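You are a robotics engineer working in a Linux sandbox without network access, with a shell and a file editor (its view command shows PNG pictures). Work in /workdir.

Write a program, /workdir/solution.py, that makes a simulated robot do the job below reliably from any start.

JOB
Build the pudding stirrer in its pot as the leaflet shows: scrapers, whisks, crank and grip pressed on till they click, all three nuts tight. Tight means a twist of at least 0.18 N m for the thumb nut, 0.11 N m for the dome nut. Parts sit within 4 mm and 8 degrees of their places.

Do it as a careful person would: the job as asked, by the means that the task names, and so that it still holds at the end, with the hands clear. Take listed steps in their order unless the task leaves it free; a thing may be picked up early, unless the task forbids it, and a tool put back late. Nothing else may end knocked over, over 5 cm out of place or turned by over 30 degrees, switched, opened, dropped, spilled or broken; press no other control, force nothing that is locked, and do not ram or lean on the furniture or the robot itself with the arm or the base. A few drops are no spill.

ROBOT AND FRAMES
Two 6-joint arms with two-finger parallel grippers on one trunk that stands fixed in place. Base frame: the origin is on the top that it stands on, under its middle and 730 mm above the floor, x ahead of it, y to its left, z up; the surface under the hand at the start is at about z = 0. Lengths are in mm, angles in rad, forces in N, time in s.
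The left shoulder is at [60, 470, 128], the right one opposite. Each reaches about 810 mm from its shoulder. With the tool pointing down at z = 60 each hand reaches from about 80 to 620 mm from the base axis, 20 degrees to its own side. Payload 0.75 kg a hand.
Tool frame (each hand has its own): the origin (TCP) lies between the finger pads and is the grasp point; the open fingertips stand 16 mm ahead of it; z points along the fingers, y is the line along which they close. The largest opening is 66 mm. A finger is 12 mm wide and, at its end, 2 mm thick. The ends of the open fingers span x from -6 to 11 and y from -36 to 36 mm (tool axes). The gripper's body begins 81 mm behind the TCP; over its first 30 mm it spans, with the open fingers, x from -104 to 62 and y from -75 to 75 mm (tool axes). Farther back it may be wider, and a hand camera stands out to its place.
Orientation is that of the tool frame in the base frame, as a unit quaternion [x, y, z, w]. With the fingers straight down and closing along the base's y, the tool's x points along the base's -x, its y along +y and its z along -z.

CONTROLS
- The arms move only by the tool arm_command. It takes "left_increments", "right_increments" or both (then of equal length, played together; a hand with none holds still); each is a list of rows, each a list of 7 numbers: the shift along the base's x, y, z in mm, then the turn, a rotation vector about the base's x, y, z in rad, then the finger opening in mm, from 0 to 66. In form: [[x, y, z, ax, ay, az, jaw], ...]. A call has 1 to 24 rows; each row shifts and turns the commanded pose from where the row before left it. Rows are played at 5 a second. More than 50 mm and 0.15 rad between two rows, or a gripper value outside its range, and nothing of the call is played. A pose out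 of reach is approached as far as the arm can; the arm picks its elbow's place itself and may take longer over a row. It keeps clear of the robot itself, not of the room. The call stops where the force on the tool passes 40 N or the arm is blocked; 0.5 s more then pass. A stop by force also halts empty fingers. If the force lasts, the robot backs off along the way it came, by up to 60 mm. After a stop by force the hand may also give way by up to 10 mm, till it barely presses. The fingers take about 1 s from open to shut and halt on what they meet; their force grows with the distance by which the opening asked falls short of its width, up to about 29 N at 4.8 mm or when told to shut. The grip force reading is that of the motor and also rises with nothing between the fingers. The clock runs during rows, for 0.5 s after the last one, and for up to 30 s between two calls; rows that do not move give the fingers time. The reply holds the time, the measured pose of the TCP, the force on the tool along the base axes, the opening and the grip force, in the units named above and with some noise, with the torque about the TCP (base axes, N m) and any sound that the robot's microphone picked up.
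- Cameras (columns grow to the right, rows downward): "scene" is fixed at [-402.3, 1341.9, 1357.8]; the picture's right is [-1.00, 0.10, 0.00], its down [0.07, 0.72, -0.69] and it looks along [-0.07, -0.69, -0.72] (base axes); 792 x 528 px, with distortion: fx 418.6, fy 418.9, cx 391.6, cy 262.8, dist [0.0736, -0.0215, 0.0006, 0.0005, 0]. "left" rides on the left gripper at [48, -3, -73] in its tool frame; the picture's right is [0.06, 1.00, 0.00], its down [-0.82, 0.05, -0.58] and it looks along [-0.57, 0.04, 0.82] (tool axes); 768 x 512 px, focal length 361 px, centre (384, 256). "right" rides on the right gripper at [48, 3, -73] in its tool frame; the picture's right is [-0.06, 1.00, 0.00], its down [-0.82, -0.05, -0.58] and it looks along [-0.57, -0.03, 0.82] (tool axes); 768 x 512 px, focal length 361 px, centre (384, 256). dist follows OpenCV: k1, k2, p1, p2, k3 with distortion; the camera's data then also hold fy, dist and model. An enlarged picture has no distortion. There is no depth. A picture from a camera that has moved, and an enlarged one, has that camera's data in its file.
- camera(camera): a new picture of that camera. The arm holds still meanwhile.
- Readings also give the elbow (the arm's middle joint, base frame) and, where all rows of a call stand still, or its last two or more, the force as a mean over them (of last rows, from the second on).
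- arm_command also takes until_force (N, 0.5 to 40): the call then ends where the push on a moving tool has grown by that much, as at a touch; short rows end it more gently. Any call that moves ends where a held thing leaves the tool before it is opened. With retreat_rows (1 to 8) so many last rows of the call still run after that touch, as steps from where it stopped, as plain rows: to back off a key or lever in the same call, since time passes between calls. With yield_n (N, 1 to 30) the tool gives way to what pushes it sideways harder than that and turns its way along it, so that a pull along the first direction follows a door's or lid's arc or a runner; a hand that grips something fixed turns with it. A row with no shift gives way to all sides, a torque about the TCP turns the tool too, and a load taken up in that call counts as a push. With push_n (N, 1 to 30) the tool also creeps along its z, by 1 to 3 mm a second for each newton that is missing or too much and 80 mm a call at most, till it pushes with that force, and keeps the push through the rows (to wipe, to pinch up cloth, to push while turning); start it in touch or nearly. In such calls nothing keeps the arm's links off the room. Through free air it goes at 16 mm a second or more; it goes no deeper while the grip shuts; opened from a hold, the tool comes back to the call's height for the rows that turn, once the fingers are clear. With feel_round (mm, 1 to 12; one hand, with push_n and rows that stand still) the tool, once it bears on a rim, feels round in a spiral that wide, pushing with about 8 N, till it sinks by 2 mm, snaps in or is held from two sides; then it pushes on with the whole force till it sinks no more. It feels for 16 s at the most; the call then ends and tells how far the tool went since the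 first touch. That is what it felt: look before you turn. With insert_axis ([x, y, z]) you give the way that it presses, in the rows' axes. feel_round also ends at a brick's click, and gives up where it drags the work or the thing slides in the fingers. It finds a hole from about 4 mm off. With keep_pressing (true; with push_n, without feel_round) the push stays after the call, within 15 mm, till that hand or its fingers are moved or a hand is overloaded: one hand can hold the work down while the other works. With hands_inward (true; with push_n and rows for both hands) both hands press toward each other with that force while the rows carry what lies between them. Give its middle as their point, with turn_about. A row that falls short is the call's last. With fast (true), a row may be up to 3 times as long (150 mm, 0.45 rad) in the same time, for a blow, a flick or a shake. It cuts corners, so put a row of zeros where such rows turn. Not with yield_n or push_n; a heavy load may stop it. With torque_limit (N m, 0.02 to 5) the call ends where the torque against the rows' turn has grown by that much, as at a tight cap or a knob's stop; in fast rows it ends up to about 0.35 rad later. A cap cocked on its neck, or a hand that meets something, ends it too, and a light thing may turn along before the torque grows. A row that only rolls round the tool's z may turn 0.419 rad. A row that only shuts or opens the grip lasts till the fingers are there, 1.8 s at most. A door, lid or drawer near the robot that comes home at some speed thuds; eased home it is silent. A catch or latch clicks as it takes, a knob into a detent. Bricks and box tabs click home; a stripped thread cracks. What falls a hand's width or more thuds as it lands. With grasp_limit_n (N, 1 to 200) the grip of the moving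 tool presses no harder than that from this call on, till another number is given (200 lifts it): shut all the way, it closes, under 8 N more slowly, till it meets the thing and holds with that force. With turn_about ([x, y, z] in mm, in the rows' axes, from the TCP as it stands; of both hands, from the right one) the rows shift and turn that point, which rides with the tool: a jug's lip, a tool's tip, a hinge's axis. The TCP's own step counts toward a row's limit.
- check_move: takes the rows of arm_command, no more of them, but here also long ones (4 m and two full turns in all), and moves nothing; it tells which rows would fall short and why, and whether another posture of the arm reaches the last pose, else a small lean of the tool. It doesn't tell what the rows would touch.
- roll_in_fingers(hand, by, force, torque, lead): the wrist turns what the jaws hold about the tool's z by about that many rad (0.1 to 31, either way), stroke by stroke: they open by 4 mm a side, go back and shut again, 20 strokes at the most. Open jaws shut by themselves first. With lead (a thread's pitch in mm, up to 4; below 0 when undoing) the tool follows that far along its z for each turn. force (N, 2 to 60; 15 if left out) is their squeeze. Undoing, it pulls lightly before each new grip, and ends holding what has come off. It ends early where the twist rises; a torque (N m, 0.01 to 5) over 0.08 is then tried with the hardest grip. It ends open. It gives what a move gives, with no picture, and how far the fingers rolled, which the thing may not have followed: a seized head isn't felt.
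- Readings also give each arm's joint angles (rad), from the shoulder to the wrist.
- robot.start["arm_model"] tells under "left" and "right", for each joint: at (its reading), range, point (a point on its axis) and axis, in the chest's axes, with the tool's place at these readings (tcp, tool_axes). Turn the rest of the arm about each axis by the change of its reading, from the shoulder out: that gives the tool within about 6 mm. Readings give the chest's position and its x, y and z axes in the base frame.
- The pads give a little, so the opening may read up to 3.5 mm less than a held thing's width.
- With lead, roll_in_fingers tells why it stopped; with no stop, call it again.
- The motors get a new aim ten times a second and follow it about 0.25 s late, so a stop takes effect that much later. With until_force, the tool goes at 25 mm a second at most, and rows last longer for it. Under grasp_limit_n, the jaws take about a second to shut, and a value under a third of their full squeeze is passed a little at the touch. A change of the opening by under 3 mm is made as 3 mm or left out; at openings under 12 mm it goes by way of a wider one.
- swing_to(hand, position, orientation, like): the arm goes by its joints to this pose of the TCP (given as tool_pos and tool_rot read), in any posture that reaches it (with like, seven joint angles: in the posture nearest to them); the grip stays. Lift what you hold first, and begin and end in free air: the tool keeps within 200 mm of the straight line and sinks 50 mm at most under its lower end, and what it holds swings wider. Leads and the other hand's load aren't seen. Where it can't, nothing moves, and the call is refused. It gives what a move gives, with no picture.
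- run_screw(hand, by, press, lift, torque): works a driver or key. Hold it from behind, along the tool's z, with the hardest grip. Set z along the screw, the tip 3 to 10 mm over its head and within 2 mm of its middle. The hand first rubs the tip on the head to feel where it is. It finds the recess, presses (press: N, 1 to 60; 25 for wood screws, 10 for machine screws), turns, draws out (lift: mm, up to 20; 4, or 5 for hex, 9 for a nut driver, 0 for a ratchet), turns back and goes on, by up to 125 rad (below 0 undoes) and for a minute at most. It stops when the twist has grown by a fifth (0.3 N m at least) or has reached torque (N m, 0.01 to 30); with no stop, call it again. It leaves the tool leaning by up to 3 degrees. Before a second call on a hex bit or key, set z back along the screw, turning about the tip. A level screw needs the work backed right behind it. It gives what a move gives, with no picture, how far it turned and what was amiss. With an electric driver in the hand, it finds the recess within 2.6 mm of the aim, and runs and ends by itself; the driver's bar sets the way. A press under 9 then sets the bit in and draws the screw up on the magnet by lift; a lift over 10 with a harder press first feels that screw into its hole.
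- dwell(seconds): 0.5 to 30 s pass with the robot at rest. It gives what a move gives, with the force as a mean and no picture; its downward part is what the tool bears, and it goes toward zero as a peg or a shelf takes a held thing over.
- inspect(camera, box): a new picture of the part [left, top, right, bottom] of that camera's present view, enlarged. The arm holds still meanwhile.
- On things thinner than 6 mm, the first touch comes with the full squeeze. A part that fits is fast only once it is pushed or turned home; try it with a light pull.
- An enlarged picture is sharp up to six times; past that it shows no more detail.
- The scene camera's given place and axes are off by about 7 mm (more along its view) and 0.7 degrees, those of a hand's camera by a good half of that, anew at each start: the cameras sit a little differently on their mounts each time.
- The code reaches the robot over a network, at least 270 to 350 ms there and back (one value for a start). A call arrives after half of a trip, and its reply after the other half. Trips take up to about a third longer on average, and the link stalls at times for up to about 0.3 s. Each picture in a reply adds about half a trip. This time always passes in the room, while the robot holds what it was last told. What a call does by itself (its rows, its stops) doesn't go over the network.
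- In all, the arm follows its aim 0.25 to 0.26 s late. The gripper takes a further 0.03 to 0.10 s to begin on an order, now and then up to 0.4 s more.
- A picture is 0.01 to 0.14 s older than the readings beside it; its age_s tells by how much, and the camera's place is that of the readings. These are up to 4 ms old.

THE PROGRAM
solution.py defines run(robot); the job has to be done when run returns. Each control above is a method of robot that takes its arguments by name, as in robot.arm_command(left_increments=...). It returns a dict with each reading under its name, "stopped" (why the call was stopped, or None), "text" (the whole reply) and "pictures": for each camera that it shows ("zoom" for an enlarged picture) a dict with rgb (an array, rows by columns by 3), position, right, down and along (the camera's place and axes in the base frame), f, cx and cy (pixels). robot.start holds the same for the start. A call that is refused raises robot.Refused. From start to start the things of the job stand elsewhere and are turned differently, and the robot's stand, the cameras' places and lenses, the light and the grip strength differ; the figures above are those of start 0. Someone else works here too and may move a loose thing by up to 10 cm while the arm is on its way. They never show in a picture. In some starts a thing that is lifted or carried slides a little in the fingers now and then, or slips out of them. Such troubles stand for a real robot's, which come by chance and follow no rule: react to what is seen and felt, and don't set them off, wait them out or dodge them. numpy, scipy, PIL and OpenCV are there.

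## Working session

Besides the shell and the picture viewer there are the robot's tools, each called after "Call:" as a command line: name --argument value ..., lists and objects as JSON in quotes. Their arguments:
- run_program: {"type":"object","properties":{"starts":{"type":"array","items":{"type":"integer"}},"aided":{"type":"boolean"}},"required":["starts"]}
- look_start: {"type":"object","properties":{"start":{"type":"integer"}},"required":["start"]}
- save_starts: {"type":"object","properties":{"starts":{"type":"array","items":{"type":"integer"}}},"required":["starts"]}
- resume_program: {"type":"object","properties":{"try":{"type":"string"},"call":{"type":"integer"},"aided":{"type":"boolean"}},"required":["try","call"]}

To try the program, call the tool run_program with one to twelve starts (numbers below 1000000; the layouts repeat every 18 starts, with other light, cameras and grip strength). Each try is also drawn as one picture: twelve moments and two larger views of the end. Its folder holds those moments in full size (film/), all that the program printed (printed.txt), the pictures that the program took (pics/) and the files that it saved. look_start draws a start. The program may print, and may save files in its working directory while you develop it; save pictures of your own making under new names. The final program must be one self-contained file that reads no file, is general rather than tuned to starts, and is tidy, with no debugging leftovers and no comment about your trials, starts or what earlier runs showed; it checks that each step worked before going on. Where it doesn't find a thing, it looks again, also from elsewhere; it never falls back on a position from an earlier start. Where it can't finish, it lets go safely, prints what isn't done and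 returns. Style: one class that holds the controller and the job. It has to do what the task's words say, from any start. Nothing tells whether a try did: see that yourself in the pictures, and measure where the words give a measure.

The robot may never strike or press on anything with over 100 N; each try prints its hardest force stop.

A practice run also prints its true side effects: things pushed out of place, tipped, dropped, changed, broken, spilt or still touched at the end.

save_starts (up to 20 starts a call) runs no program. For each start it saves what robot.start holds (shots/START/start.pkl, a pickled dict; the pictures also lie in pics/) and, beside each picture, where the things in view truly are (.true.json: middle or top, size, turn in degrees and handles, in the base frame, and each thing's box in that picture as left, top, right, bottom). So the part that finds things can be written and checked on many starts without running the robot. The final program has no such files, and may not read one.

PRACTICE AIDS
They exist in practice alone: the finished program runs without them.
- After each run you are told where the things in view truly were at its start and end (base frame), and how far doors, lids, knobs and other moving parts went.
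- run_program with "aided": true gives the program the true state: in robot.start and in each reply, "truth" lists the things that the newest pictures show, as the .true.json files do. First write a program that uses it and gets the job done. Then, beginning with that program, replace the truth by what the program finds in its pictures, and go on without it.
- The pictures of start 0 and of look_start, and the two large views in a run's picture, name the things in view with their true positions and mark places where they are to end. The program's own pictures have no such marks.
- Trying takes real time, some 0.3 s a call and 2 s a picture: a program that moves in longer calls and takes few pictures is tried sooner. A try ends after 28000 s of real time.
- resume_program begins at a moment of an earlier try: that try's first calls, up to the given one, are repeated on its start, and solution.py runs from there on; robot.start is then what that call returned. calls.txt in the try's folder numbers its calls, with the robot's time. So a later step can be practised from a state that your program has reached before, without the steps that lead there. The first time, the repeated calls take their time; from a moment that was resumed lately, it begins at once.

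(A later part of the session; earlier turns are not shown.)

```bash
cd /workdir && cat src/50_controller.py src/55_travel.py src/60_measuring.py
```

```text
# ---------------------------------------------------------------- the controller and the job

ATTEMPTS = 5


class Trouble(Exception):
    """A step did not work out."""


@dataclass(eq=False)
class Part:
    """A part as it was last seen; once it is fitted, it has a base and a seat on that."""
    kind: str
    place: np.ndarray
    base: object = None
    seat: np.ndarray = None


class StirrerBuilder:
    """Drives the robot and builds the stirrer."""

    def __init__(self, robot):
        self.robot = robot
        self.arms = {}
        for hand, side in zip(HANDS, (1, -1)):
            shoulder = pose(np.add(robot.start["arm_model"][hand]["point"][1], robot.start["chest position"]))
            self.arms[hand] = SimpleNamespace(side=side, shoulder=shoulder, base=shoulder, offset=np.zeros(6),
                                              bias=np.zeros(6), lead=np.zeros(6), axis=-Z, jaw=OPEN, held=None,
                                              parked=False)
        self.parts, self.supports, self.fixtures, self.stands = [], [], [], []
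        self.random, self.clicked, self.mishaps = np.random.default_rng(0), False, 0
        self.take_readings(robot.start)
        for hand, arm in self.arms.items():
            arm.given_mount = inverse(read_tool(arm, arm.joints)) @ self.camera_pose(robot.start["pictures"][hand])
            arm.mount = arm.given_mount

    def note(self, text):
        print(f"{self.reply['clock']:6.0f} s  {text}")

    # ------------------------------------------------------------ readings and pictures

    def take_readings(self, reply):
        """Keep a reply; the coarse joint angles are sharpened with the finer tool position."""
        self.reply = reply
        self.clicked |= any(line.startswith("heard") and ("snap" in line or "click" in line)
                            for line in reply["text"].splitlines())
        for hand, arm in self.arms.items():
            joints = np.delete(reply[hand + "_joint angles"], 2)
            tool = read_tool(arm, joints)
            told = pose(reply[hand + "_tool_pos"], Rotation.from_quat(reply[hand + "_tool_rot"]).as_matrix())
            weight = np.r_[[1 / 0.1] * 3, [1 / 0.001] * 3]
            gap = np.r_[told[:3, 3] - tool[:3, 3], rotation_between(tool, told)]
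            system = np.vstack([jacobian(arm.side, joints) * weight[:, None], np.eye(6) / 0.0006])
            arm.joints = joints + np.linalg.lstsq(system, np.r_[gap * weight, np.zeros(6)], rcond=None)[0]
            arm.width = reply[hand + "_width"]
            arm.force = np.array(reply[hand + "_wrist_force"], float)

    def tool(self, hand):
        return true_tool(self.arms[hand], self.arms[hand].joints)

    @staticmethod
    def camera_pose(picture):
        left, _, right = np.linalg.svd(np.c_[picture["right"], picture["down"], picture["along"]])
        return pose(picture["position"], left @ right)

    def photograph(self, hand, box=None):
        """A picture of a hand's camera, or an enlarged part of it, with its calibrated pose."""
        if box is None:
            picture = self.robot.camera(camera=hand)["pictures"][hand]
        else:
            picture = self.robot.inspect(camera=hand, box=[int(edge) for edge in box])["pictures"]["zoom"]
        arm, told = self.arms[hand], self.camera_pose(picture)
        tool = true_tool(arm, told_joints(arm, told, arm.joints))
        return SimpleNamespace(hand=hand, rgb=picture["rgb"], f=picture["f"], told=told, read=arm.joints, tool=tool,
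                               centre=np.array([picture["cx"], picture["cy"]]) - 0.5, pose=tool @ arm.mount,
                               fingers=[(fingers(round(each.width)), tool if each is arm else self.tool(name))
                                        for name, each in self.arms.items()])

    # ------------------------------------------------------------ motion

    def reaches(self, hand, *tools):
        return all(joints_for(self.arms[hand], tool) is not None for tool in tools)

    def posture(self, hand, tool):
        joints = joints_for(self.arms[hand], tool)
        if joints is None:
            raise Trouble(f"the {hand} hand cannot reach {np.round(tool[:3, 3])}")
        return joints

    def straight_path(self, hand, goal, step, start=None):
        """Joint angles along a straight line to a tool pose, one set for each row."""
        arm, end = self.arms[hand], self.posture(hand, goal)
        start = arm.joints if start is None else start
        origin = true_tool(arm, start)[:3, 3]
        count = int(np.ceil(max(norm(goal[:3, 3] - origin) / step, np.abs(end - start).max() / 0.12, 0.01)))
        path = []
        for share in np.arange(1, count + 1) / count:
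            swung = start + share * (end - start)
            between = pose(origin + share * (goal[:3, 3] - origin), true_tool(arm, swung)[:3, :3])
            joints = solve_chain(arm.side, inverse(arm.base) @ between)
            path.append(swung if joints is None else swung + wrap(joints - arm.offset - swung))
        return path

    def order(self, hand, rows, **options):
        """Send rows to an arm, keep track of the axis that they command, and notice a knock or a lost part."""
        arm = self.arms[hand]
        for first in range(0, len(rows), 24):
            batch = [[*np.array(row, float).tolist(), float(arm.jaw)] for row in rows[first:first + 24]]
            self.take_readings(self.robot.arm_command(**{hand + "_increments": batch}, **options))
            stopped, read = self.reply["stopped"] or "", read_tool(arm, arm.joints)[:3, 2]
            last = re.search(r"row (\d+)", stopped)
            for row in batch[:int(last[1]) - 1] if last else batch:
                arm.axis = apply(turn(row[3:6]), arm.axis)
            if "measured one" in stopped or angle_between(arm.axis, read) > 0.08:
                arm.axis = read
            if stopped:
                arm.lead = np.zeros(6)
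            if arm.held and (arm.width < 3 or "left the tool" in stopped):
                part, arm.held = arm.held, None
                part.place = self.tool(hand) @ arm.hold
                part.place = shift(z=-afloat(part.kind, part.place, self.supports)) @ part.place
                raise Trouble(f"the {part.kind} has slipped out of the fingers")
            if stopped and not options:
                raise Trouble(stopped)
            if stopped:
                return False
        return True

    def play(self, hand, path, rest=0, relax=False, **options):
        """Run a joint path. Each joint's command leads by its friction band, so that it follows at once."""
        arm = self.arms[hand]
        lead, run, arm.parked = arm.lead, np.zeros(6), False
        last, command, rows = arm.joints, read_tool(arm, arm.joints + lead), []
        aims = []
        for joints in path:
            run = np.where(run * (joints - last) >= 0, run, 0) + joints - last
            lead = np.where(np.abs(run) > 0.0012, np.sign(run) * FRICTION_BAND, lead)
            aims.append(joints + lead)
            last = joints
        if relax:
            lead = lead * PITCH_JOINTS
            aims.append(last + lead)
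        for aim in (read_tool(arm, joints) for joints in aims):
            row = np.r_[aim[:3, 3] - command[:3, 3], rotation_between(command, aim)]
            pieces = int(max(norm(row[:3]) / 49.5, norm(row[3:]) / 0.148)) + 1
            rows += [row / pieces] * pieces
            command = aim
        if self.order(hand, rows + [np.zeros(6)] * rest, **options):
            slack = np.clip(lead + last - arm.joints, -FRICTION_BAND, FRICTION_BAND)
            arm.lead = np.where(np.abs(run) > 0.006, lead, slack)

    def move(self, hand, *goals, step=45.0, rest=0, **options):
        """Move along straight lines through tool poses."""
        path = []
        for goal in goals:
            path += self.straight_path(hand, goal, step, path[-1] if path else None)
        self.play(hand, path, rest, **options)

    def settle(self, hand, goal, point=(0, 0, 0), across=0.35, height=1.0, tries=6):
        """Bring a point on the tool to its place; tells how far sideways it is left off.

        Every try comes down along the same short stroke, so friction does the same each time.
        Where the hand comes to bear on something, it aims a little higher.
        """
        arm, highest = self.arms[hand], goal[2, 3] + 5.5
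        for attempt in range(tries):
            end = self.posture(hand, goal)
            self.play(hand, [end - share * STROKE for share in (1, 1, 0.6, 0.25, 0)], relax=True)
            tool = self.tool(hand)
            gap, twist = apply(goal, point) - apply(tool, point), rotation_between(tool, goal)
            if norm(gap[:2]) < across and abs(gap[2]) < height and norm(twist) < 0.015:
                break
            bears = arm.force[2] > 7 and gap[2] < -0.5
            arm.lead = arm.lead + (1 if bears else attempt / (attempt + 1)) * (end - arm.joints)
            goal = shift(z=1.5 - gap[2]) @ goal if bears else goal
            if goal[2, 3] > highest:
                raise Trouble(f"something is in the way of the {hand} hand")
        return norm(gap[:2])

    def slacken(self, hand):
        """Take the lead off the joints, so that the hand does not creep on when it is shaken."""
        arm = self.arms[hand]
        self.order(hand, [-jacobian(arm.side, arm.joints) @ arm.lead])
        arm.lead = np.zeros(6)

    def set_jaw(self, hand, opening):
        self.arms[hand].jaw = min(opening, OPEN)
        self.order(hand, [np.zeros(6)])

    # ------------------------------------------------------------ calibration

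    def looking_at(self, hand, target, eye, roll=0.0, row=170):
        """The tool pose that puts the camera at eye and shows target in a row of the picture."""
        mount = self.arms[hand].mount
        sight = unit(mount[:3, :3] @ (0, (row - 256) / 361, 1))
        along = unit(np.subtract(target, eye))
        yaw = heading(along)
        lean = np.arccos(-along[2]) - np.arctan2(-sight[0], sight[2])
        rotation = (turn(roll * along) @ tool_pose((0, 0, 0), yaw, lean))[:3, :3]
        return pose(eye - rotation @ mount[:3, 3], rotation)

    def find_leaflet(self):
        """The leaflet's plane, from two pictures taken side by side."""
        for hand, aim in (("left", 0.0), ("right", 0.0), ("left", 250.0), ("right", -250.0)):
            side, views = self.arms[hand].side, []
            for y in (170 * side, 90 * side):
                self.move(hand, self.looking_at(hand, (620, aim, 130), np.array([270, y, 310]), row=130), rest=1)
                views.append(self.photograph(hand))
            plane = locate_print(*views)
            if plane is not None and 0.2 < -plane[2, 2] < 0.9:
                return hand, plane
            self.park(hand)
        raise Trouble("the leaflet is not to be seen")

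    def calibration_poses(self, hand, plane):
        """Reachable poses high over the table that see the leaflet with very different joint angles."""
        arm, random, found = self.arms[hand], self.random, []
        while len(found) < 150:
            eye = random.uniform((150, -60, 230), (430, 380, 420)) * (1, arm.side, 1)
            tool = self.looking_at(hand, plane[:3, 3], eye, random.uniform(-1.5, 1.5), random.uniform(90, 400))
            joints = joints_for(arm, tool)
            if (joints is not None and tool[2, 3] > 210 and tool[0, 3] < 450 and -tool[2, 2] > 0.35
                    and unit(plane[:3, 3] - eye) @ plane[:3, 2] > 0.65 and 0.5 < joints[4] < 2.0):
                found.append((joints, tool))
        chosen = [0]
        spread = np.array([joints for joints, _ in found])
        spread /= spread.std(0)
        while len(chosen) < 12:
            chosen.append(np.argmax(norm(spread[:, None] - spread[chosen]).min(1)))
        return [tool for _, tool in sorted((found[k] for k in chosen), key=lambda item: item[0][5])]

    def calibrate(self):
        """Measure the errors of the joints' readings and of the cameras' mounts."""
        self.park("right")
        for _ in range(3):
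            first, plane = self.find_leaflet()
            views = []
            for hand in (first, OTHER[first]):
                for tool in self.calibration_poses(hand, plane):
                    self.move(hand, tool, rest=2)
                    views.append(self.photograph(hand))
                self.park(hand)
                arm = self.arms[hand]
                arm.bias, arm.given_mount = fit_mount(arm, [view for view in views if view.hand == hand])
            features = [print_features(view, plane) for view in views]
            pairs = {(i, j): match_print(features[i], features[j])
                     for i, j in combinations(range(len(views)), 2) if j - i in (1, 2, 4, 7, 11, 16)}
            pairs = {key: pair for key, pair in pairs.items() if len(pair[0])}
            if len(pairs) >= 40:
                errors, misfit = fit_arms(self.arms, views, pairs, plane)
                self.note(f"calibrated on {len(pairs)} pairs of pictures to {misfit:.2f} px")
                if misfit < 1.0:
                    for hand, arm in self.arms.items():
                        vars(arm).update(vars(adjusted(arm, errors[hand])))
                    return plane
        raise Trouble("the arms could not be calibrated on the leaflet")

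    # ------------------------------------------------------------ keeping clear

    def obstacles(self, *but):
        """All that stands on the table and the boards, apart from some parts and from what the hands hold."""
        left_out = [*but, *(arm.held for arm in self.arms.values())]
        return self.fixtures + [(BULKS[part.kind], part.place) for part in self.parts if part not in left_out]

    def arm_bulk(self, hand, joints=None, opening=None):
        """A hand's fingers, housing, forearm and load as placed bodies."""
        arm = self.arms[hand]
        tool, lines = chain(arm.side, (arm.joints if joints is None else joints) + arm.offset)
        elbow, along = lines[2, 0], unit(lines[4, 0] - lines[2, 0])
        forearm = pose(elbow, np.c_[np.cross(lines[2, 1], along), lines[2, 1], along])
        bulk = [(fingers(round(opening or arm.width)), tool), (HOUSING, tool), (ARM_LINK, forearm)]
        bulk += [(BULKS[arm.held.kind], tool @ arm.hold)] if arm.held else []
        return [(body, arm.base @ place) for body, place in bulk]

    def room(self, hand, tool, others, opening=None, enough=30.0):
        """How far a gripper at this pose keeps from other bodies."""
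        opening = self.arms[hand].width if opening is None else opening
        return clearance(fingers(round(opening)), tool, others, clearance(HOUSING, tool, others, enough + 5) - 5)

    def arm_room(self, hand, joints, others, enough, opening=None):
        """How far an arm and its load keep from other bodies."""
        for body, place in self.arm_bulk(hand, joints, opening):
            enough = clearance(body, place, others, enough)
        return enough

    def is_free(self, hand, joints, others, margin):
        return self.arm_room(hand, joints, others, margin) >= margin

    def way_out(self, hand, joints, others, opening=None):
        """A short straight way from a cramped posture into free air: its joint angles, the room at its end,
        and whether it is safe."""
        arm = self.arms[hand]
        tool, room = true_tool(arm, joints), self.arm_room(hand, joints, others, FREE_AIR, opening)
        slanted = [unit(level(yaw) + rise * Z) for rise in (1.5, 0.3) for yaw in YAWS[::3]]
        best = (-np.inf, [joints], room)
        for direction in (Z, -tool[:3, 2], None, *slanted):
            path, rooms = [joints], [room]
            while rooms[-1] < FREE_AIR and len(path) < 20:
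                step = (joints - 0.018 * len(path) * SHOULDER if direction is None
                        else joints_for(arm, pose(8 * len(path) * direction) @ tool))
                if step is None or np.abs(step - path[-1]).max() > 0.15:
                    break
                path.append(step)
                rooms.append(self.arm_room(hand, step, others, FREE_AIR, opening))
            merit = min(min(rooms) - min(room, 12) + 1.5, 0) - 0.5 * (FREE_AIR - rooms[-1])
            best = max(best, (merit, path, rooms), key=lambda way: way[0])
            if merit == 0:
                break
        _, path, rooms = best
        return SimpleNamespace(path=path, room=rooms[-1], safe=min(rooms) > np.clip(room - 1.5, 0, 5.5) and rooms[-1] > 8)

    def travel(self, hand, goal, rest=0, alone=True):
        """Swing to a pose, by straight ways where it is cramped, with the shoulder lifted as far as obstacles ask."""
        arm = self.arms[hand]
        others = self.supports + self.obstacles() + self.arm_bulk(OTHER[hand])
        opening, last_resort = max(arm.width, arm.jaw), not alone or self.arms[OTHER[hand]].parked
        leaving = self.way_out(hand, arm.joints, others, opening)
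        coming = self.way_out(hand, self.posture(hand, goal), others, None if arm.held else arm.jaw)
        start, end = leaving.path[-1], coming.path[-1]
        for margin, lift in product((20.0, 13.0, 7.0) if last_resort else (20.0,), (0.0, 0.12, 0.25, 0.4, 0.6)):
            stops = [start, start - lift * SHOULDER, end - lift * SHOULDER, end] if lift else [start, end]
            path = np.vstack([np.linspace(a, b, int(np.abs((b - a) / JOINT_STEP).max() * 20 / margin) + 2)[1:]
                              for a, b in zip(stops, stops[1:])])
            needs = np.min([way.room - 2 + 5 * np.abs((path - way.path[-1]) / JOINT_STEP).max(1)
                            for way in (leaving, coming)], axis=0).clip(max=margin)
            if coming.safe and all(self.arm_room(hand, joints, others, need, None if arm.held else arm.jaw) >= need
                                   for joints, need in zip(path, needs)):
                return self.play(hand, [*leaving.path[:0:-2][::-1], *path, *coming.path[:-1:2][::-1]], rest)
        if last_resort:
            raise Trouble(f"the {hand} hand finds no free way to {np.round(goal[:3, 3])}")
        self.park(OTHER[hand])
        return self.travel(hand, goal, rest)

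    def park(self, hand):
        arm = self.arms[hand]
        if not arm.parked:
            self.travel(hand, tool_pose((270, 400 * arm.side, 270), -0.3 * arm.side), alone=False)
            arm.parked = True

    # ------------------------------------------------------------ looking

    def close_up(self, hand, body, place, margin=8.0):
        """An enlarged picture of a placed body from where the hand is; None if it is out of view."""
        camera = SimpleNamespace(pose=self.tool(hand) @ self.arms[hand].mount, f=FOCAL, centre=PICTURE / 2)
        corners = apply(place, body.corners)
        pixels = project(camera, corners)
        margin *= FOCAL / norm(corners - camera.pose[:3, 3]).min()
        low, high = np.maximum(pixels.min(0) - margin, 0), np.minimum(pixels.max(0) + margin, PICTURE)
        if (high - low).min() < 10:
            return None
        size = PICTURE * np.clip(np.ceil(((high - low) / PICTURE).max() * 128), 22, 128) / 128
        corner = np.clip(np.round((low + high - size) / 2), 0, PICTURE - size)
        return self.photograph(hand, None if size[0] > 700 else (*corner, *(corner + size)))

    def viewpoints(self, hand, target, distance, slopes, screens):
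        """Three free poses that see a point past some screening bodies, from well spread directions."""
        arm, found, chosen = self.arms[hand], [], []
        for yaw, slope in product(np.arange(20) * np.pi / 10, np.radians(slopes)):
            sight = np.cos(slope) * level(yaw) - np.sin(slope) * Z
            for eye in (target - distance * sight, target - 1.3 * distance * sight):
                tool = self.looking_at(hand, target, eye, row=115)
                joints = joints_for(arm, tool)
                if easy(joints) and tool[0, 3] > 90 and tool[2, 3] > 95:
                    found.append(SimpleNamespace(tool=tool, joints=joints, sight=sight, eye=eye))
                    break
        others = self.obstacles() + self.arm_bulk(OTHER[hand])
        screens = [(body, place) for body, place in screens if depth_inside(body, apply(inverse(place), [target])) < -12]
        while found and len(chosen) < 3:
            last = chosen[-1].joints if chosen else arm.joints
            best = max(found, key=lambda each: min([norm(each.sight - other.sight) for other in chosen] + [0.95])
                       - 0.004 * np.abs((each.joints - last) / JOINT_STEP).max())
            found = [each for each in found if each is not best]
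            if self.is_free(hand, best.joints, others, 28.0) and not any(
                    hidden_by(body, apply(inverse(place), [target]), apply(inverse(place), best.eye))[0]
                    for body, place in screens):
                chosen.append(best)
        return [each.tool for each in chosen]

    def look_at(self, body, place, margin, slopes, screens):
        """Enlarged pictures of a placed body from several sides, by the nearest free hand."""
        target, views = apply(place, body.middle), []
        hand = min(HANDS, key=lambda each: norm(target - self.arms[each].base[:3, 3]) + 1000 * bool(self.arms[each].held))
        self.park(OTHER[hand])
        for tool in self.viewpoints(hand, target, max(215.0, 2.3 * body.radius), slopes, screens):
            self.travel(hand, tool, rest=2)
            views.append(self.close_up(hand, body, place, margin))
        return [view for view in views if view]

    # ------------------------------------------------------------ measuring parts

    def members(self, part):
        """A part and all that rides on it; the paddle turns freely, so it is no member of the pot."""
        return [part] + [member for other in self.parts if other.base is part and other.kind != "paddle"
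                         for member in self.members(other)]

    def outline(self, part):
        """The shape of a part with its members."""
        members = self.members(part)
        return BODIES[part.kind] if len(members) == 1 else shape(
            *[moved(BODIES[member.kind], inverse(part.place) @ member.place) for member in members], spacing=2)

    def neighbours(self, part):
        """The other parts that may hide some of a part."""
        body, members = BODIES[part.kind], self.members(part)
        return [(BODIES[other.kind], other.place) for other in self.parts if other not in members and
                norm((other.place - part.place)[:2, 3]) < 40 + 1.3 * (BODIES[other.kind].radius + body.radius)]

    def put(self, part, place):
        """Keep a new pose for a part, and move along what is fitted to it. On a peg, only a seat's height can change."""
        part.place = place
        if part.base:
            seat = inverse(part.base.place) @ place
            part.seat = shift(z=(seat - part.seat)[2, 3]) @ part.seat if part.kind in PEGGED else seat
        for other in self.parts:
            if other.base is part:
                self.put(other, place @ other.seat)

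    def measure(self, part, margin=12.0):
        """Look at a part from several sides; tells whether it is near the place where it was thought to be."""
        self.put(part, part.place)
        body, others, place, pot = self.outline(part), self.neighbours(part), part.place, self.the("pot")
        in_pot = norm((place - pot.place)[:2, 3]) < 70 and place[2, 3] < 60
        loose = not part.base and part is not pot
        for _ in range(3):
            slopes, screens = ((55, 68, 80), ()) if in_pot else ((42, 58, 78), others)
            aim, views = place, self.look_at(body, place, margin, slopes, screens)
            if not loose:
                place, score = fit_standing(part.kind, body, aim, views, others)
            elif views and apply(aim, body.corners)[:, 2].min() < 25:
                place, score = fit_shape(body, aim, views, others, 5.0)
                place, score = fit_closely(part.kind, place if score > LIKELY else aim, views, self.supports, others)
            else:
                place, score = fit_aloft(body, aim, views, others)
            if score < LIKELY:
                return False
            if norm(apply(place, body.middle) - apply(aim, body.middle)) < 9:
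                break
        self.put(part, facing(place, pot.place[:3, 0]) if loose and part.kind == "paddle" else place)
        return True

    def locate(self, part):
        """Measure where a part is, after a search if need be; tells how far off it was thought to be."""
        middle, before = BODIES[part.kind].middle, part.place
        found = self.measure(part)
        if part.base and not found:
            self.locate(self.the("pot"))
            if not self.measure(part, 60.0):
                raise Trouble(f"the {part.kind} is not to be seen on its seat")
        elif not found:
            self.search(part)
        return norm((apply(part.place, middle) - apply(before, middle))[:2])

    def arrive(self, hand, part, tool):
        """Travel to a pose near a part, and make sure that the part has not been moved meanwhile."""
        arm, body = self.arms[hand], self.outline(part)
        self.travel(hand, tool, rest=2)
        if arm.held:
            arm.held.place = self.tool(hand) @ arm.hold
        view = self.close_up(hand, body, part.place)
        if not view or fit_shape(body, part.place, [view], self.neighbours(part), 1.5, UNMOVED)[1] < LIKELY:
            if self.locate(part) > 1.5:
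                raise Trouble(f"the {part.kind} has been moved")
            self.travel(hand, tool, rest=2)

    def measure_held(self, hand, *helpers, known=False):
        """Measure how a part sits in the fingers; tells how far off that was thought to be.

        A hold that is known from a better view is only given up for one that fits clearly better.
        """
        arm, tool = self.arms[hand], self.tool(hand)
        part, body = arm.held, BODIES[arm.held.kind]
        part.place = tool @ arm.hold
        views = [view for view in (self.close_up(each, body, part.place, 14.0) for each in (hand, *helpers)) if view]
        tool, others = views[0].tool, self.neighbours(part)
        fits = [fit_shape(body, tool @ arm.hold, views, others, 2.5, HELD, tool)]
        for slide, pitch in product((0, 5, 10), (0, 0.2, -0.2)) if fits[0][1] < 0.48 else ():
            guess = shift(z=slide) @ about(PAD, turn(pitch * Y)) @ arm.hold
            place, score = fit_shape(body, tool @ guess, views, others, 4.0, HELD, tool)
            fits.append((place, score - 0.05))
        if known:
            fits.append((tool @ arm.hold, fit_shape(body, tool @ arm.hold, views, others, 0.6, STILL, tool)[1] + 0.07))
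        part.place, score = max(fits, key=lambda fit: fit[1])
        if score < 0.3:
            raise Trouble(f"the {part.kind} does not sit in the fingers as it should")
        before, arm.hold = arm.hold, inverse(tool) @ part.place
        return norm((arm.hold - before)[:3, 3])
```

```bash
cd /workdir && cat src/62_finding.py src/65_handling.py
```

```text
    # ------------------------------------------------------------ finding parts

    def spots(self):
        """Points spread over all of the table that the hands reach."""
        points = np.array(list(product(range(-60, 661, 20), range(-640, 641, 20), [12.0])))
        reach = np.min([norm((points - arm.base[:3, 3])[:, :2]) for arm in self.arms.values()], axis=0)
        return points[(reach > 110) & (reach < 680)]

    def screens(self):
        """The large things that hide parts of the table."""
        return self.fixtures + [(BODIES[part.kind], part.place) for part in self.parts if part.kind == "pot"]

    def overviews(self, spots):
        """Pictures from high up, enough of them to show each of some spots three times."""
        random, options, chosen, views = self.random, [], [], []
        screens = self.screens()
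        while len(options) < 500:
            hand, target, yaw = random.choice(HANDS), random.choice(spots), random.uniform(-np.pi, np.pi)
            eye = target + random.uniform(300, 430) * unit(Z - random.uniform(0.05, 0.6) * level(yaw))
            tool = self.looking_at(hand, target, eye, row=115)
            joints = joints_for(self.arms[hand], tool)
            if easy(joints) and tool[0, 3] > 110 and tool[2, 3] > 215 and abs(joints[5]) < 1.8:
                view = SimpleNamespace(pose=tool @ self.arms[hand].mount, f=FOCAL, centre=PICTURE / 2,
                                       fingers=[(fingers(OPEN), tool)])
                options.append(SimpleNamespace(hand=str(hand), tool=tool, joints=joints, seen=shown(view, spots, screens)))
        wanted = np.ones(len(spots))
        while options and len(chosen) < 26:
            best = max(options, key=lambda each: each.seen @ wanted)
            if best.seen @ wanted < 0.012 * len(spots):
                break
            options = [each for each in options if each is not best]
            if self.is_free(best.hand, best.joints, self.obstacles(), 40.0):
                chosen.append(best)
                options = [each for each in options if norm((each.tool - best.tool)[:3, 3]) > 45]
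                wanted[best.seen] *= 0.4 * (wanted[best.seen] > 0.2)
        for hand, arm in self.arms.items():
            stops = [each for each in chosen if each.hand == hand]
            while stops:
                best = min(stops, key=lambda each: np.abs((each.joints - arm.joints) / JOINT_STEP).max())
                stops = [each for each in stops if each is not best]
                self.park(OTHER[hand])
                arm.jaw = arm.jaw if arm.held else OPEN
                self.travel(hand, best.tool, rest=2)
                views.append(self.photograph(hand))
        return views

    def survey(self, leaflet):
        """Find the boards and all parts, and level the calibrated frame on the table."""
        self.supports = [(TABLE, pose())]
        self.fixtures = [(LEAFLET, leaflet), (WALL_BEHIND_LEAFLET, shift(leaflet[0, 3])), (TRUNK, pose())]
        self.fixtures += [(ARM_FOOT, shift(*arm.shoulder[:2, 3])) for arm in self.arms.values()]
        spots, views = np.array([spot for spot in self.spots() if spot[0] > 50]), []
        for _ in range(3):
            views += self.overviews(spots)
            field = evidence(views, spots, self.fixtures)
            finds = candidates(field, ["pot"], self.supports)[:1] + candidates(field, BOARDS, self.supports)[:2]
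            if len(finds) == 3 and min(find.score for find in finds) > LIKELY:
                break
        else:
            raise Trouble("the pot and the two boards are not to be seen")
        motion = levelling(np.vstack([apply(find.place, oblong(200, 200, 0)) for find in finds]))
        for arm in self.arms.values():
            arm.base = motion @ arm.base
        for view in views:
            view.pose, view.fingers = motion @ view.pose, [(body, motion @ place) for body, place in view.fingers]
        pot, *boards = [shift(*(motion @ find.place)[:2, 3]) @ turn(heading(find.place[:3, 0]) * Z) for find in finds]
        self.supports += [(BODIES[find.kind], board) for find, board in zip(finds[1:], boards)]
        self.parts = [Part("pot", facing(pot, -Y))]
        self.find_parts(evidence(views, spots, self.screens()))

    def find_parts(self, field):
        """Take each loose part to be where it shows best; those in doubt are then looked at closely."""
        doubtful = []
        for kind in [kind for kind in LOOKS if kind in KINDS and kind != "pot"]:
            finds = candidates(field, [kind], self.supports, self.obstacles())
            rivals = finds[LOOKS[kind].count:][:2]
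            for k in range(LOOKS[kind].count):
                self.parts.append(Part(kind, finds[k].place if k < len(finds) else shift(z=-300)))
                if k >= len(finds) or finds[k].score < max([0.45] + [find.score for find in rivals]) + 0.15:
                    doubtful.append((self.parts[-1], rivals))
        for part, rivals in doubtful:
            self.insist(lambda: self.measure(part) or self.found_among(part, rivals) or self.search(part))
        self.stands = [(BULKS["bridge"], self.the("bridge").place)]

    def apart_from(self, part):
        """The placed bodies that neither are a part nor rest on it."""
        return self.obstacles(part, *(other for each in self.parts if each.base is part for other in self.members(each)))

    def found_among(self, part, finds):
        """Look closely at some candidates for a part; tells whether one of them has turned out to be it."""
        last = part.place
        for find in finds:
            if not overlaps(part.kind, find.place, self.apart_from(part)):
                self.put(part, facing(find.place, last[:3, 0]) if KINDS[part.kind].symmetry == 2 else find.place)
                if self.measure(part):
                    return True
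                self.put(part, last)
        return False

    def search(self, part):
        """Look for a part round the spot where it was, then all over the table."""
        spots, screens = self.spots(), self.fixtures if part.kind == "pot" else self.screens()
        for radius in (130, 260, np.inf, np.inf):
            near = spots[norm((spots - part.place[:3, 3])[:, :2]) < radius]
            views = self.overviews(near) if len(near) else []
            if views and self.found_among(part, candidates(evidence(views, near, screens), [part.kind], self.supports,
                                                           self.apart_from(part))[:3]):
                return
        raise Trouble(f"the {part.kind} is nowhere to be seen")

    # ------------------------------------------------------------ choosing grasps

    def effort(self, hand, *tools):
        """The worst strain over some tool poses; infinite if one is out of reach."""
        postures = [joints_for(self.arms[hand], tool) for tool in tools]
        return np.inf if any(joints is None for joints in postures) else max(map(strain, postures))

    def easiest(self, options, opening, others):
        """Of options (cost, hand, tool pose, ...), the cheapest once cramped room is counted in; or None."""
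        best = None
        for cost, hand, tool, *rest in sorted(options, key=lambda option: option[0]):
            if cost >= (best[0] if best else np.inf):
                break
            room = self.room(hand, tool, others, opening, enough=10)
            cost += 0.15 * (10 - room) + 0.6 * max(2.5 - room, 0)
            if room > -2.5 and cost < (best[0] if best else np.inf):
                best = cost, hand, tool, *rest
        return best

    def easiest_of(self, tools, opening, others):
        """The hand and the tool pose that suit best for coming in along the fingers."""
        best = self.easiest([(self.effort(hand, tool, tool @ shift(z=-45)), hand, tool)
                             for hand, tool in product(HANDS, tools)], opening, others)
        if best is None:
            raise Trouble(f"no hand gets to {np.round(tools[0][:3, 3])}")
        return best[1:]

    def best_seat(self, hand, part, hold, job):
        """The cost of fitting a part with this hold, and the seat on its base that costs least."""
        sizes = KINDS[part.kind]
        seats = job.seats if angle_between(hold[:3, 2], -Z) < 0.65 else []
        tools = [(job.base.place @ seat @ inverse(hold), seat) for seat in seats]
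        best = self.easiest([(self.effort(hand, tool, shift(z=sizes.clear) @ tool), hand, tool, seat)
                             for tool, seat in tools], sizes.width + 8, self.obstacles(part))
        return (best[0], best[3]) if best else (np.inf, None)

    def grasps(self, part):
        """The hands and tool poses that can take a part from about above, each after its cost."""
        kind, sizes = part.kind, KINDS[part.kind]
        ways = [("top", None, 0.0), ("side", None, 0.0), ("bottom", None, 0.0)]
        ways += [("side", sizes.top, 3.5)] if sizes.side and sizes.top > sizes.side + 15 else []
        for (way, height, extra), pitch in product(ways, PITCHES):
            for grasp in holds(kind, way, pitch, height):
                tool, over_top = part.place @ grasp, max(-grasp[2, 2], 0) * (way == "side")
                lean = angle_between(tool[:3, 2], -Z)
                for hand in HANDS if lean < 0.75 else ():
                    cost = self.effort(hand, tool, shift(z=25) @ tool, tool @ shift(z=-45))
                    if cost < np.inf:
                        yield cost + extra + lean + 4 * abs(pitch) + 8 * over_top, hand, tool

    def eased(self, hand, tool, span, opening, ground, others):
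        """The cost of a grasp's cramped room, and the grasp drawn back till the fingertips are off the ground."""
        def sunk(each):
            return 3.5 - min(self.room(hand, each, ground, width, enough=3.5) for width in (span, opening))

        back = min(sunk(tool), 5)
        tool = tool @ shift(z=-back)
        room = min(self.room(hand, tool @ shift(z=-far), others, opening, enough=8) for far in (0, 20, 45))
        cost = 0.3 * (8 - room) + 3 * max(-room, 0) + max(back - 2.5, 0) + 2 * sunk(tool)
        return cost if room > -4 else np.inf, tool

    def choose_grasp(self, part, job):
        """The hand, tool pose and opening to take a part with; best is a hold that also serves to fit it."""
        found = [(cost + self.random.uniform(0, self.mishaps), hand, tool) for cost, hand, tool in self.grasps(part)]
        rise = afloat(part.kind, part.place, self.supports)
        ground = [(body, shift(z=np.clip(rise, -1, 4) * (abs(rise) < 5)) @ place) for body, place in self.supports]
        others, best = self.obstacles(part), (np.inf, None, None, None)
        for (cost, hand, tool), slack in product(sorted(found, key=lambda item: item[0])[:200], (20, 10)):
            cost += 0.03 * (20 - slack)
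            if cost >= best[0]:
                continue
            span = span_between(part.kind, inverse(tool) @ part.place)
            extra, tool = self.eased(hand, tool, span, span + slack, ground, others)
            cost += extra
            if cost < best[0]:
                before = joints_for(self.arms[hand], tool @ shift(z=-45))
                cost += 0 if before is not None and self.way_out(hand, before, others, span + slack).safe else np.inf
            if job and cost < best[0]:
                cost += min(self.best_seat(hand, part, inverse(tool) @ part.place, job)[0], 6)
            if cost < best[0]:
                best = cost, hand, tool, span + slack
        if best[1] is None:
            raise Trouble(f"no hand can take the {part.kind} where it lies")
        return best[1:]

    # ------------------------------------------------------------ taking, passing and putting down

    def holder(self, part):
        return next((hand for hand in HANDS if self.arms[hand].held is part), None)

    def close_in(self, hand, tool):
        """Come in along the open fingers, and shut them."""
        self.move(hand, tool @ shift(z=-12), step=15)
        self.settle(hand, tool, PAD, across=1.1, height=1.1)
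        self.set_jaw(hand, 0.0)

    def take_hold(self, hand, part):
        """Check that the shut fingers have a part between them, and keep how it sits."""
        arm = self.arms[hand]
        hold = squeezed(part.kind, inverse(self.tool(hand)) @ part.place)
        if not span_between(part.kind, hold, 13) - 6 < arm.width + PAD_GIVE < span_between(part.kind, hold) + 4:
            raise Trouble(f"the fingers have not got hold of the {part.kind}")
        arm.held, arm.hold = part, hold

    def let_go(self, hand, extra=10.0, back=45.0):
        """Open the fingers a little and draw them off."""
        arm, tool = self.arms[hand], self.tool(hand)
        if arm.held:
            arm.held.place, arm.held = tool @ arm.hold, None
        self.set_jaw(hand, arm.width + extra)
        backs = [far for far in (back, back / 2, back / 4) if self.reaches(hand, tool @ shift(z=-far))]
        self.move(hand, tool @ shift(z=-max(backs, default=0)), step=10)

    def pick(self, part, job=None):
        """Take up a part; tells with which hand."""
        self.locate(part)
        hand, tool, opening = self.choose_grasp(part, job)
        self.park(OTHER[hand])
        self.arms[hand].jaw = opening
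        self.arrive(hand, part, tool @ shift(z=-45))
        self.close_in(hand, tool)
        self.take_hold(hand, part)
        self.play(hand, self.way_out(hand, self.arms[hand].joints, self.supports + self.obstacles()).path, rest=2)
        self.measure_held(hand)
        return hand

    def plan_hand_over(self, giver, job):
        """The giver's pose, and the other hand's hold and opening, for taking a part from its top; or None."""
        taker, arm = OTHER[giver], self.arms[giver]
        part, others, grasps, found = arm.held, self.obstacles(), [], []
        opening = KINDS[part.kind].width + 18
        giving = [(fingers(round(arm.width)), inverse(arm.hold)), (HOUSING, inverse(arm.hold))]
        for pitch in PITCHES:
            options = holds(part.kind, "top", pitch)
            cost = 4 * abs(pitch) + min(self.best_seat(taker, part, inverse(options[0]), job)[0], 6)
            rooms = [min(self.room(taker, grasp, giving, opening - less, enough=9) for less in (0, 18)) for grasp in options]
            grasps += [(cost + 0.4 * (9 - room), grasp) for room, grasp in zip(rooms, options) if room > 0]
        grasps = sorted(grasps, key=lambda item: item[0])[:16]
        for (x, z), yaw, lean, roll in product(((360, 190), (350, 240), (290, 300)), (0, 0.5, -0.5, 1, -1),
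                                               (0.3, 0.6, 0.9, 1.2, 1.5), range(12)):
            tool = tool_pose((x, 0, z), yaw - arm.side * np.pi / 2, lean) @ turn(roll * np.pi / 6 * Z)
            top = (tool @ arm.hold)[:3, 2]
            cost = self.effort(giver, tool, tool @ shift(z=-60)) if top[2] > -0.1 and top[1] * arm.side < 0 else np.inf
            for extra, grasp in grasps if cost < 3 else ():
                goal = tool @ arm.hold @ grasp
                found.append((cost + extra - 0.3 * top[2] + z / 300 + self.effort(taker, goal, goal @ shift(z=-60)),
                              tool, grasp))
        for cost, tool, grasp in sorted(found, key=lambda item: item[0])[:400]:
            giving = joints_for(arm, tool)
            taking = [joints_for(self.arms[taker], tool @ arm.hold @ grasp @ shift(z=-back)) for back in (0, 55)]
            if (cost < np.inf and self.is_free(giver, giving, others, 30) and self.is_free(taker, taking[0], others, 25)
                    and self.is_free(taker, taking[1], others + self.arm_bulk(giver, giving), 14)):
                return tool, grasp, opening
        return None

    def hand_over(self, giver, job):
        """Pass a part to the other hand, which takes it from its top, if that can be done; tells which hand has it."""
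        taker, arm = OTHER[giver], self.arms[giver]
        part = arm.held
        self.park(taker)
        plan = self.plan_hand_over(giver, job)
        if plan is None:
            return giver
        tool, grasp, self.arms[taker].jaw = plan
        self.travel(giver, tool, rest=3)
        self.measure_held(giver)
        self.travel(taker, part.place @ grasp @ shift(z=-55), rest=2, alone=False)
        self.measure_held(giver, taker)
        self.close_in(taker, part.place @ grasp)
        self.take_hold(taker, part)
        self.let_go(giver, 24, 60)
        self.measure_held(taker, giver)
        self.park(giver)
        return taker

    def gap(self, hand, seat):
        """How far the held part is over a seat, by the hand's readings."""
        return (self.tool(hand) @ self.arms[hand].hold - seat)[2, 3]

    def lower(self, hand, seat, beyond=2.0):
        """Lower the held part toward a seat until it bears; tells how near to the seat it has come."""
        gap = self.gap(hand, seat)
        for _ in range(5):
            self.move(hand, shift(z=-beyond) @ seat @ inverse(self.arms[hand].hold), step=4, until_force=8)
            before, gap = gap, min(gap, self.gap(hand, seat))
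            if gap > before - 1.5 or (gap < 3 - beyond and not self.reply["stopped"]):
                break
        return gap

    def set_down(self, hand, taker, keep_off=()):
        """Put the held part on a free level spot, where some hand can easily take it again."""
        arm = self.arms[hand]
        body, others, found = BULKS[arm.held.kind], [*self.obstacles(), *self.stands, *keep_off], []
        resting = tool_pose((0, 0, 0), 0) @ arm.hold
        axis = resting[:3, 2]
        resting = swing(axis, axis * ((0, 0, 1) if abs(axis[2]) > 0.7 else (1, 1, 0))) @ resting
        resting = shift(*-apply(resting, body.middle)[:2], -apply(resting, body.corners)[:, 2].min()) @ resting
        for x, y in product(range(130, 471, 20), range(-400, 401, 25)):
            heights = floor(self.supports, circle(body.radius + 10, 0, (x, y)))
            reach = self.effort(taker, *[tool_pose((x, y, z), -self.arms[taker].side * 1.2) for z in (20, 110)])
            for k in range(8) if np.ptp(heights) < 1 else ():
                spot = shift(x, y, heights[0]) @ turn(k * np.pi / 4 * Z) @ resting
                tool = spot @ inverse(arm.hold)
                found.append((min(reach, 9) + self.effort(hand, tool, shift(z=45) @ tool)
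                              + norm((tool - self.tool(hand))[:2, 3]) / 400, spot, tool))
        for free, (cost, spot, tool) in product((40, 28, 18), sorted(found, key=lambda item: item[0])):
            if (cost < np.inf and clearance(body, spot, others, free) >= free
                    and self.room(hand, tool, self.obstacles() + self.stands, arm.width + free) >= free / 2):
                self.travel(hand, shift(z=45) @ tool)
                self.move(hand, shift(z=10) @ tool, step=12)
                self.lower(hand, spot, 6.0)
                return self.let_go(hand, 16)
        raise Trouble(f"there is no free spot for the {arm.held.kind}")

    def fetch(self, part, job):
        """Get a part into a hand that can fit it, by way of the other hand or the table; tells the hand and seat."""
        for _ in range(4):
            hand = self.holder(part) or self.pick(part, job)
            if angle_between(self.arms[hand].hold[:3, 2], -Z) > 0.75:
                hand = self.hand_over(hand, job)
            seat = self.best_seat(hand, part, self.arms[hand].hold, job)[1]
            if seat is not None:
                return hand, seat
            self.set_down(hand, min(HANDS, key=lambda each: min(
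                norm((job.base.place @ seat - self.arms[each].base)[:2, 3]) for seat in job.seats)))
        raise Trouble(f"the {part.kind} cannot be got into a hold that serves")

    def draw_back(self, keep):
        """After trouble, bring both hands up and away; unless they are to keep it, they put down what they hold."""
        for hand in sorted(HANDS, key=lambda each: bool(self.arms[each].held)):
            arm = self.arms[hand]
            for _ in range(3):
                try:
                    if arm.jaw < 1 and not arm.held:
                        self.let_go(hand)
                    if arm.held and not keep:
                        self.set_down(hand, hand)
                    self.park(hand)
                    break
                except (Trouble, self.robot.Refused) as trouble:
                    self.note(trouble)
```

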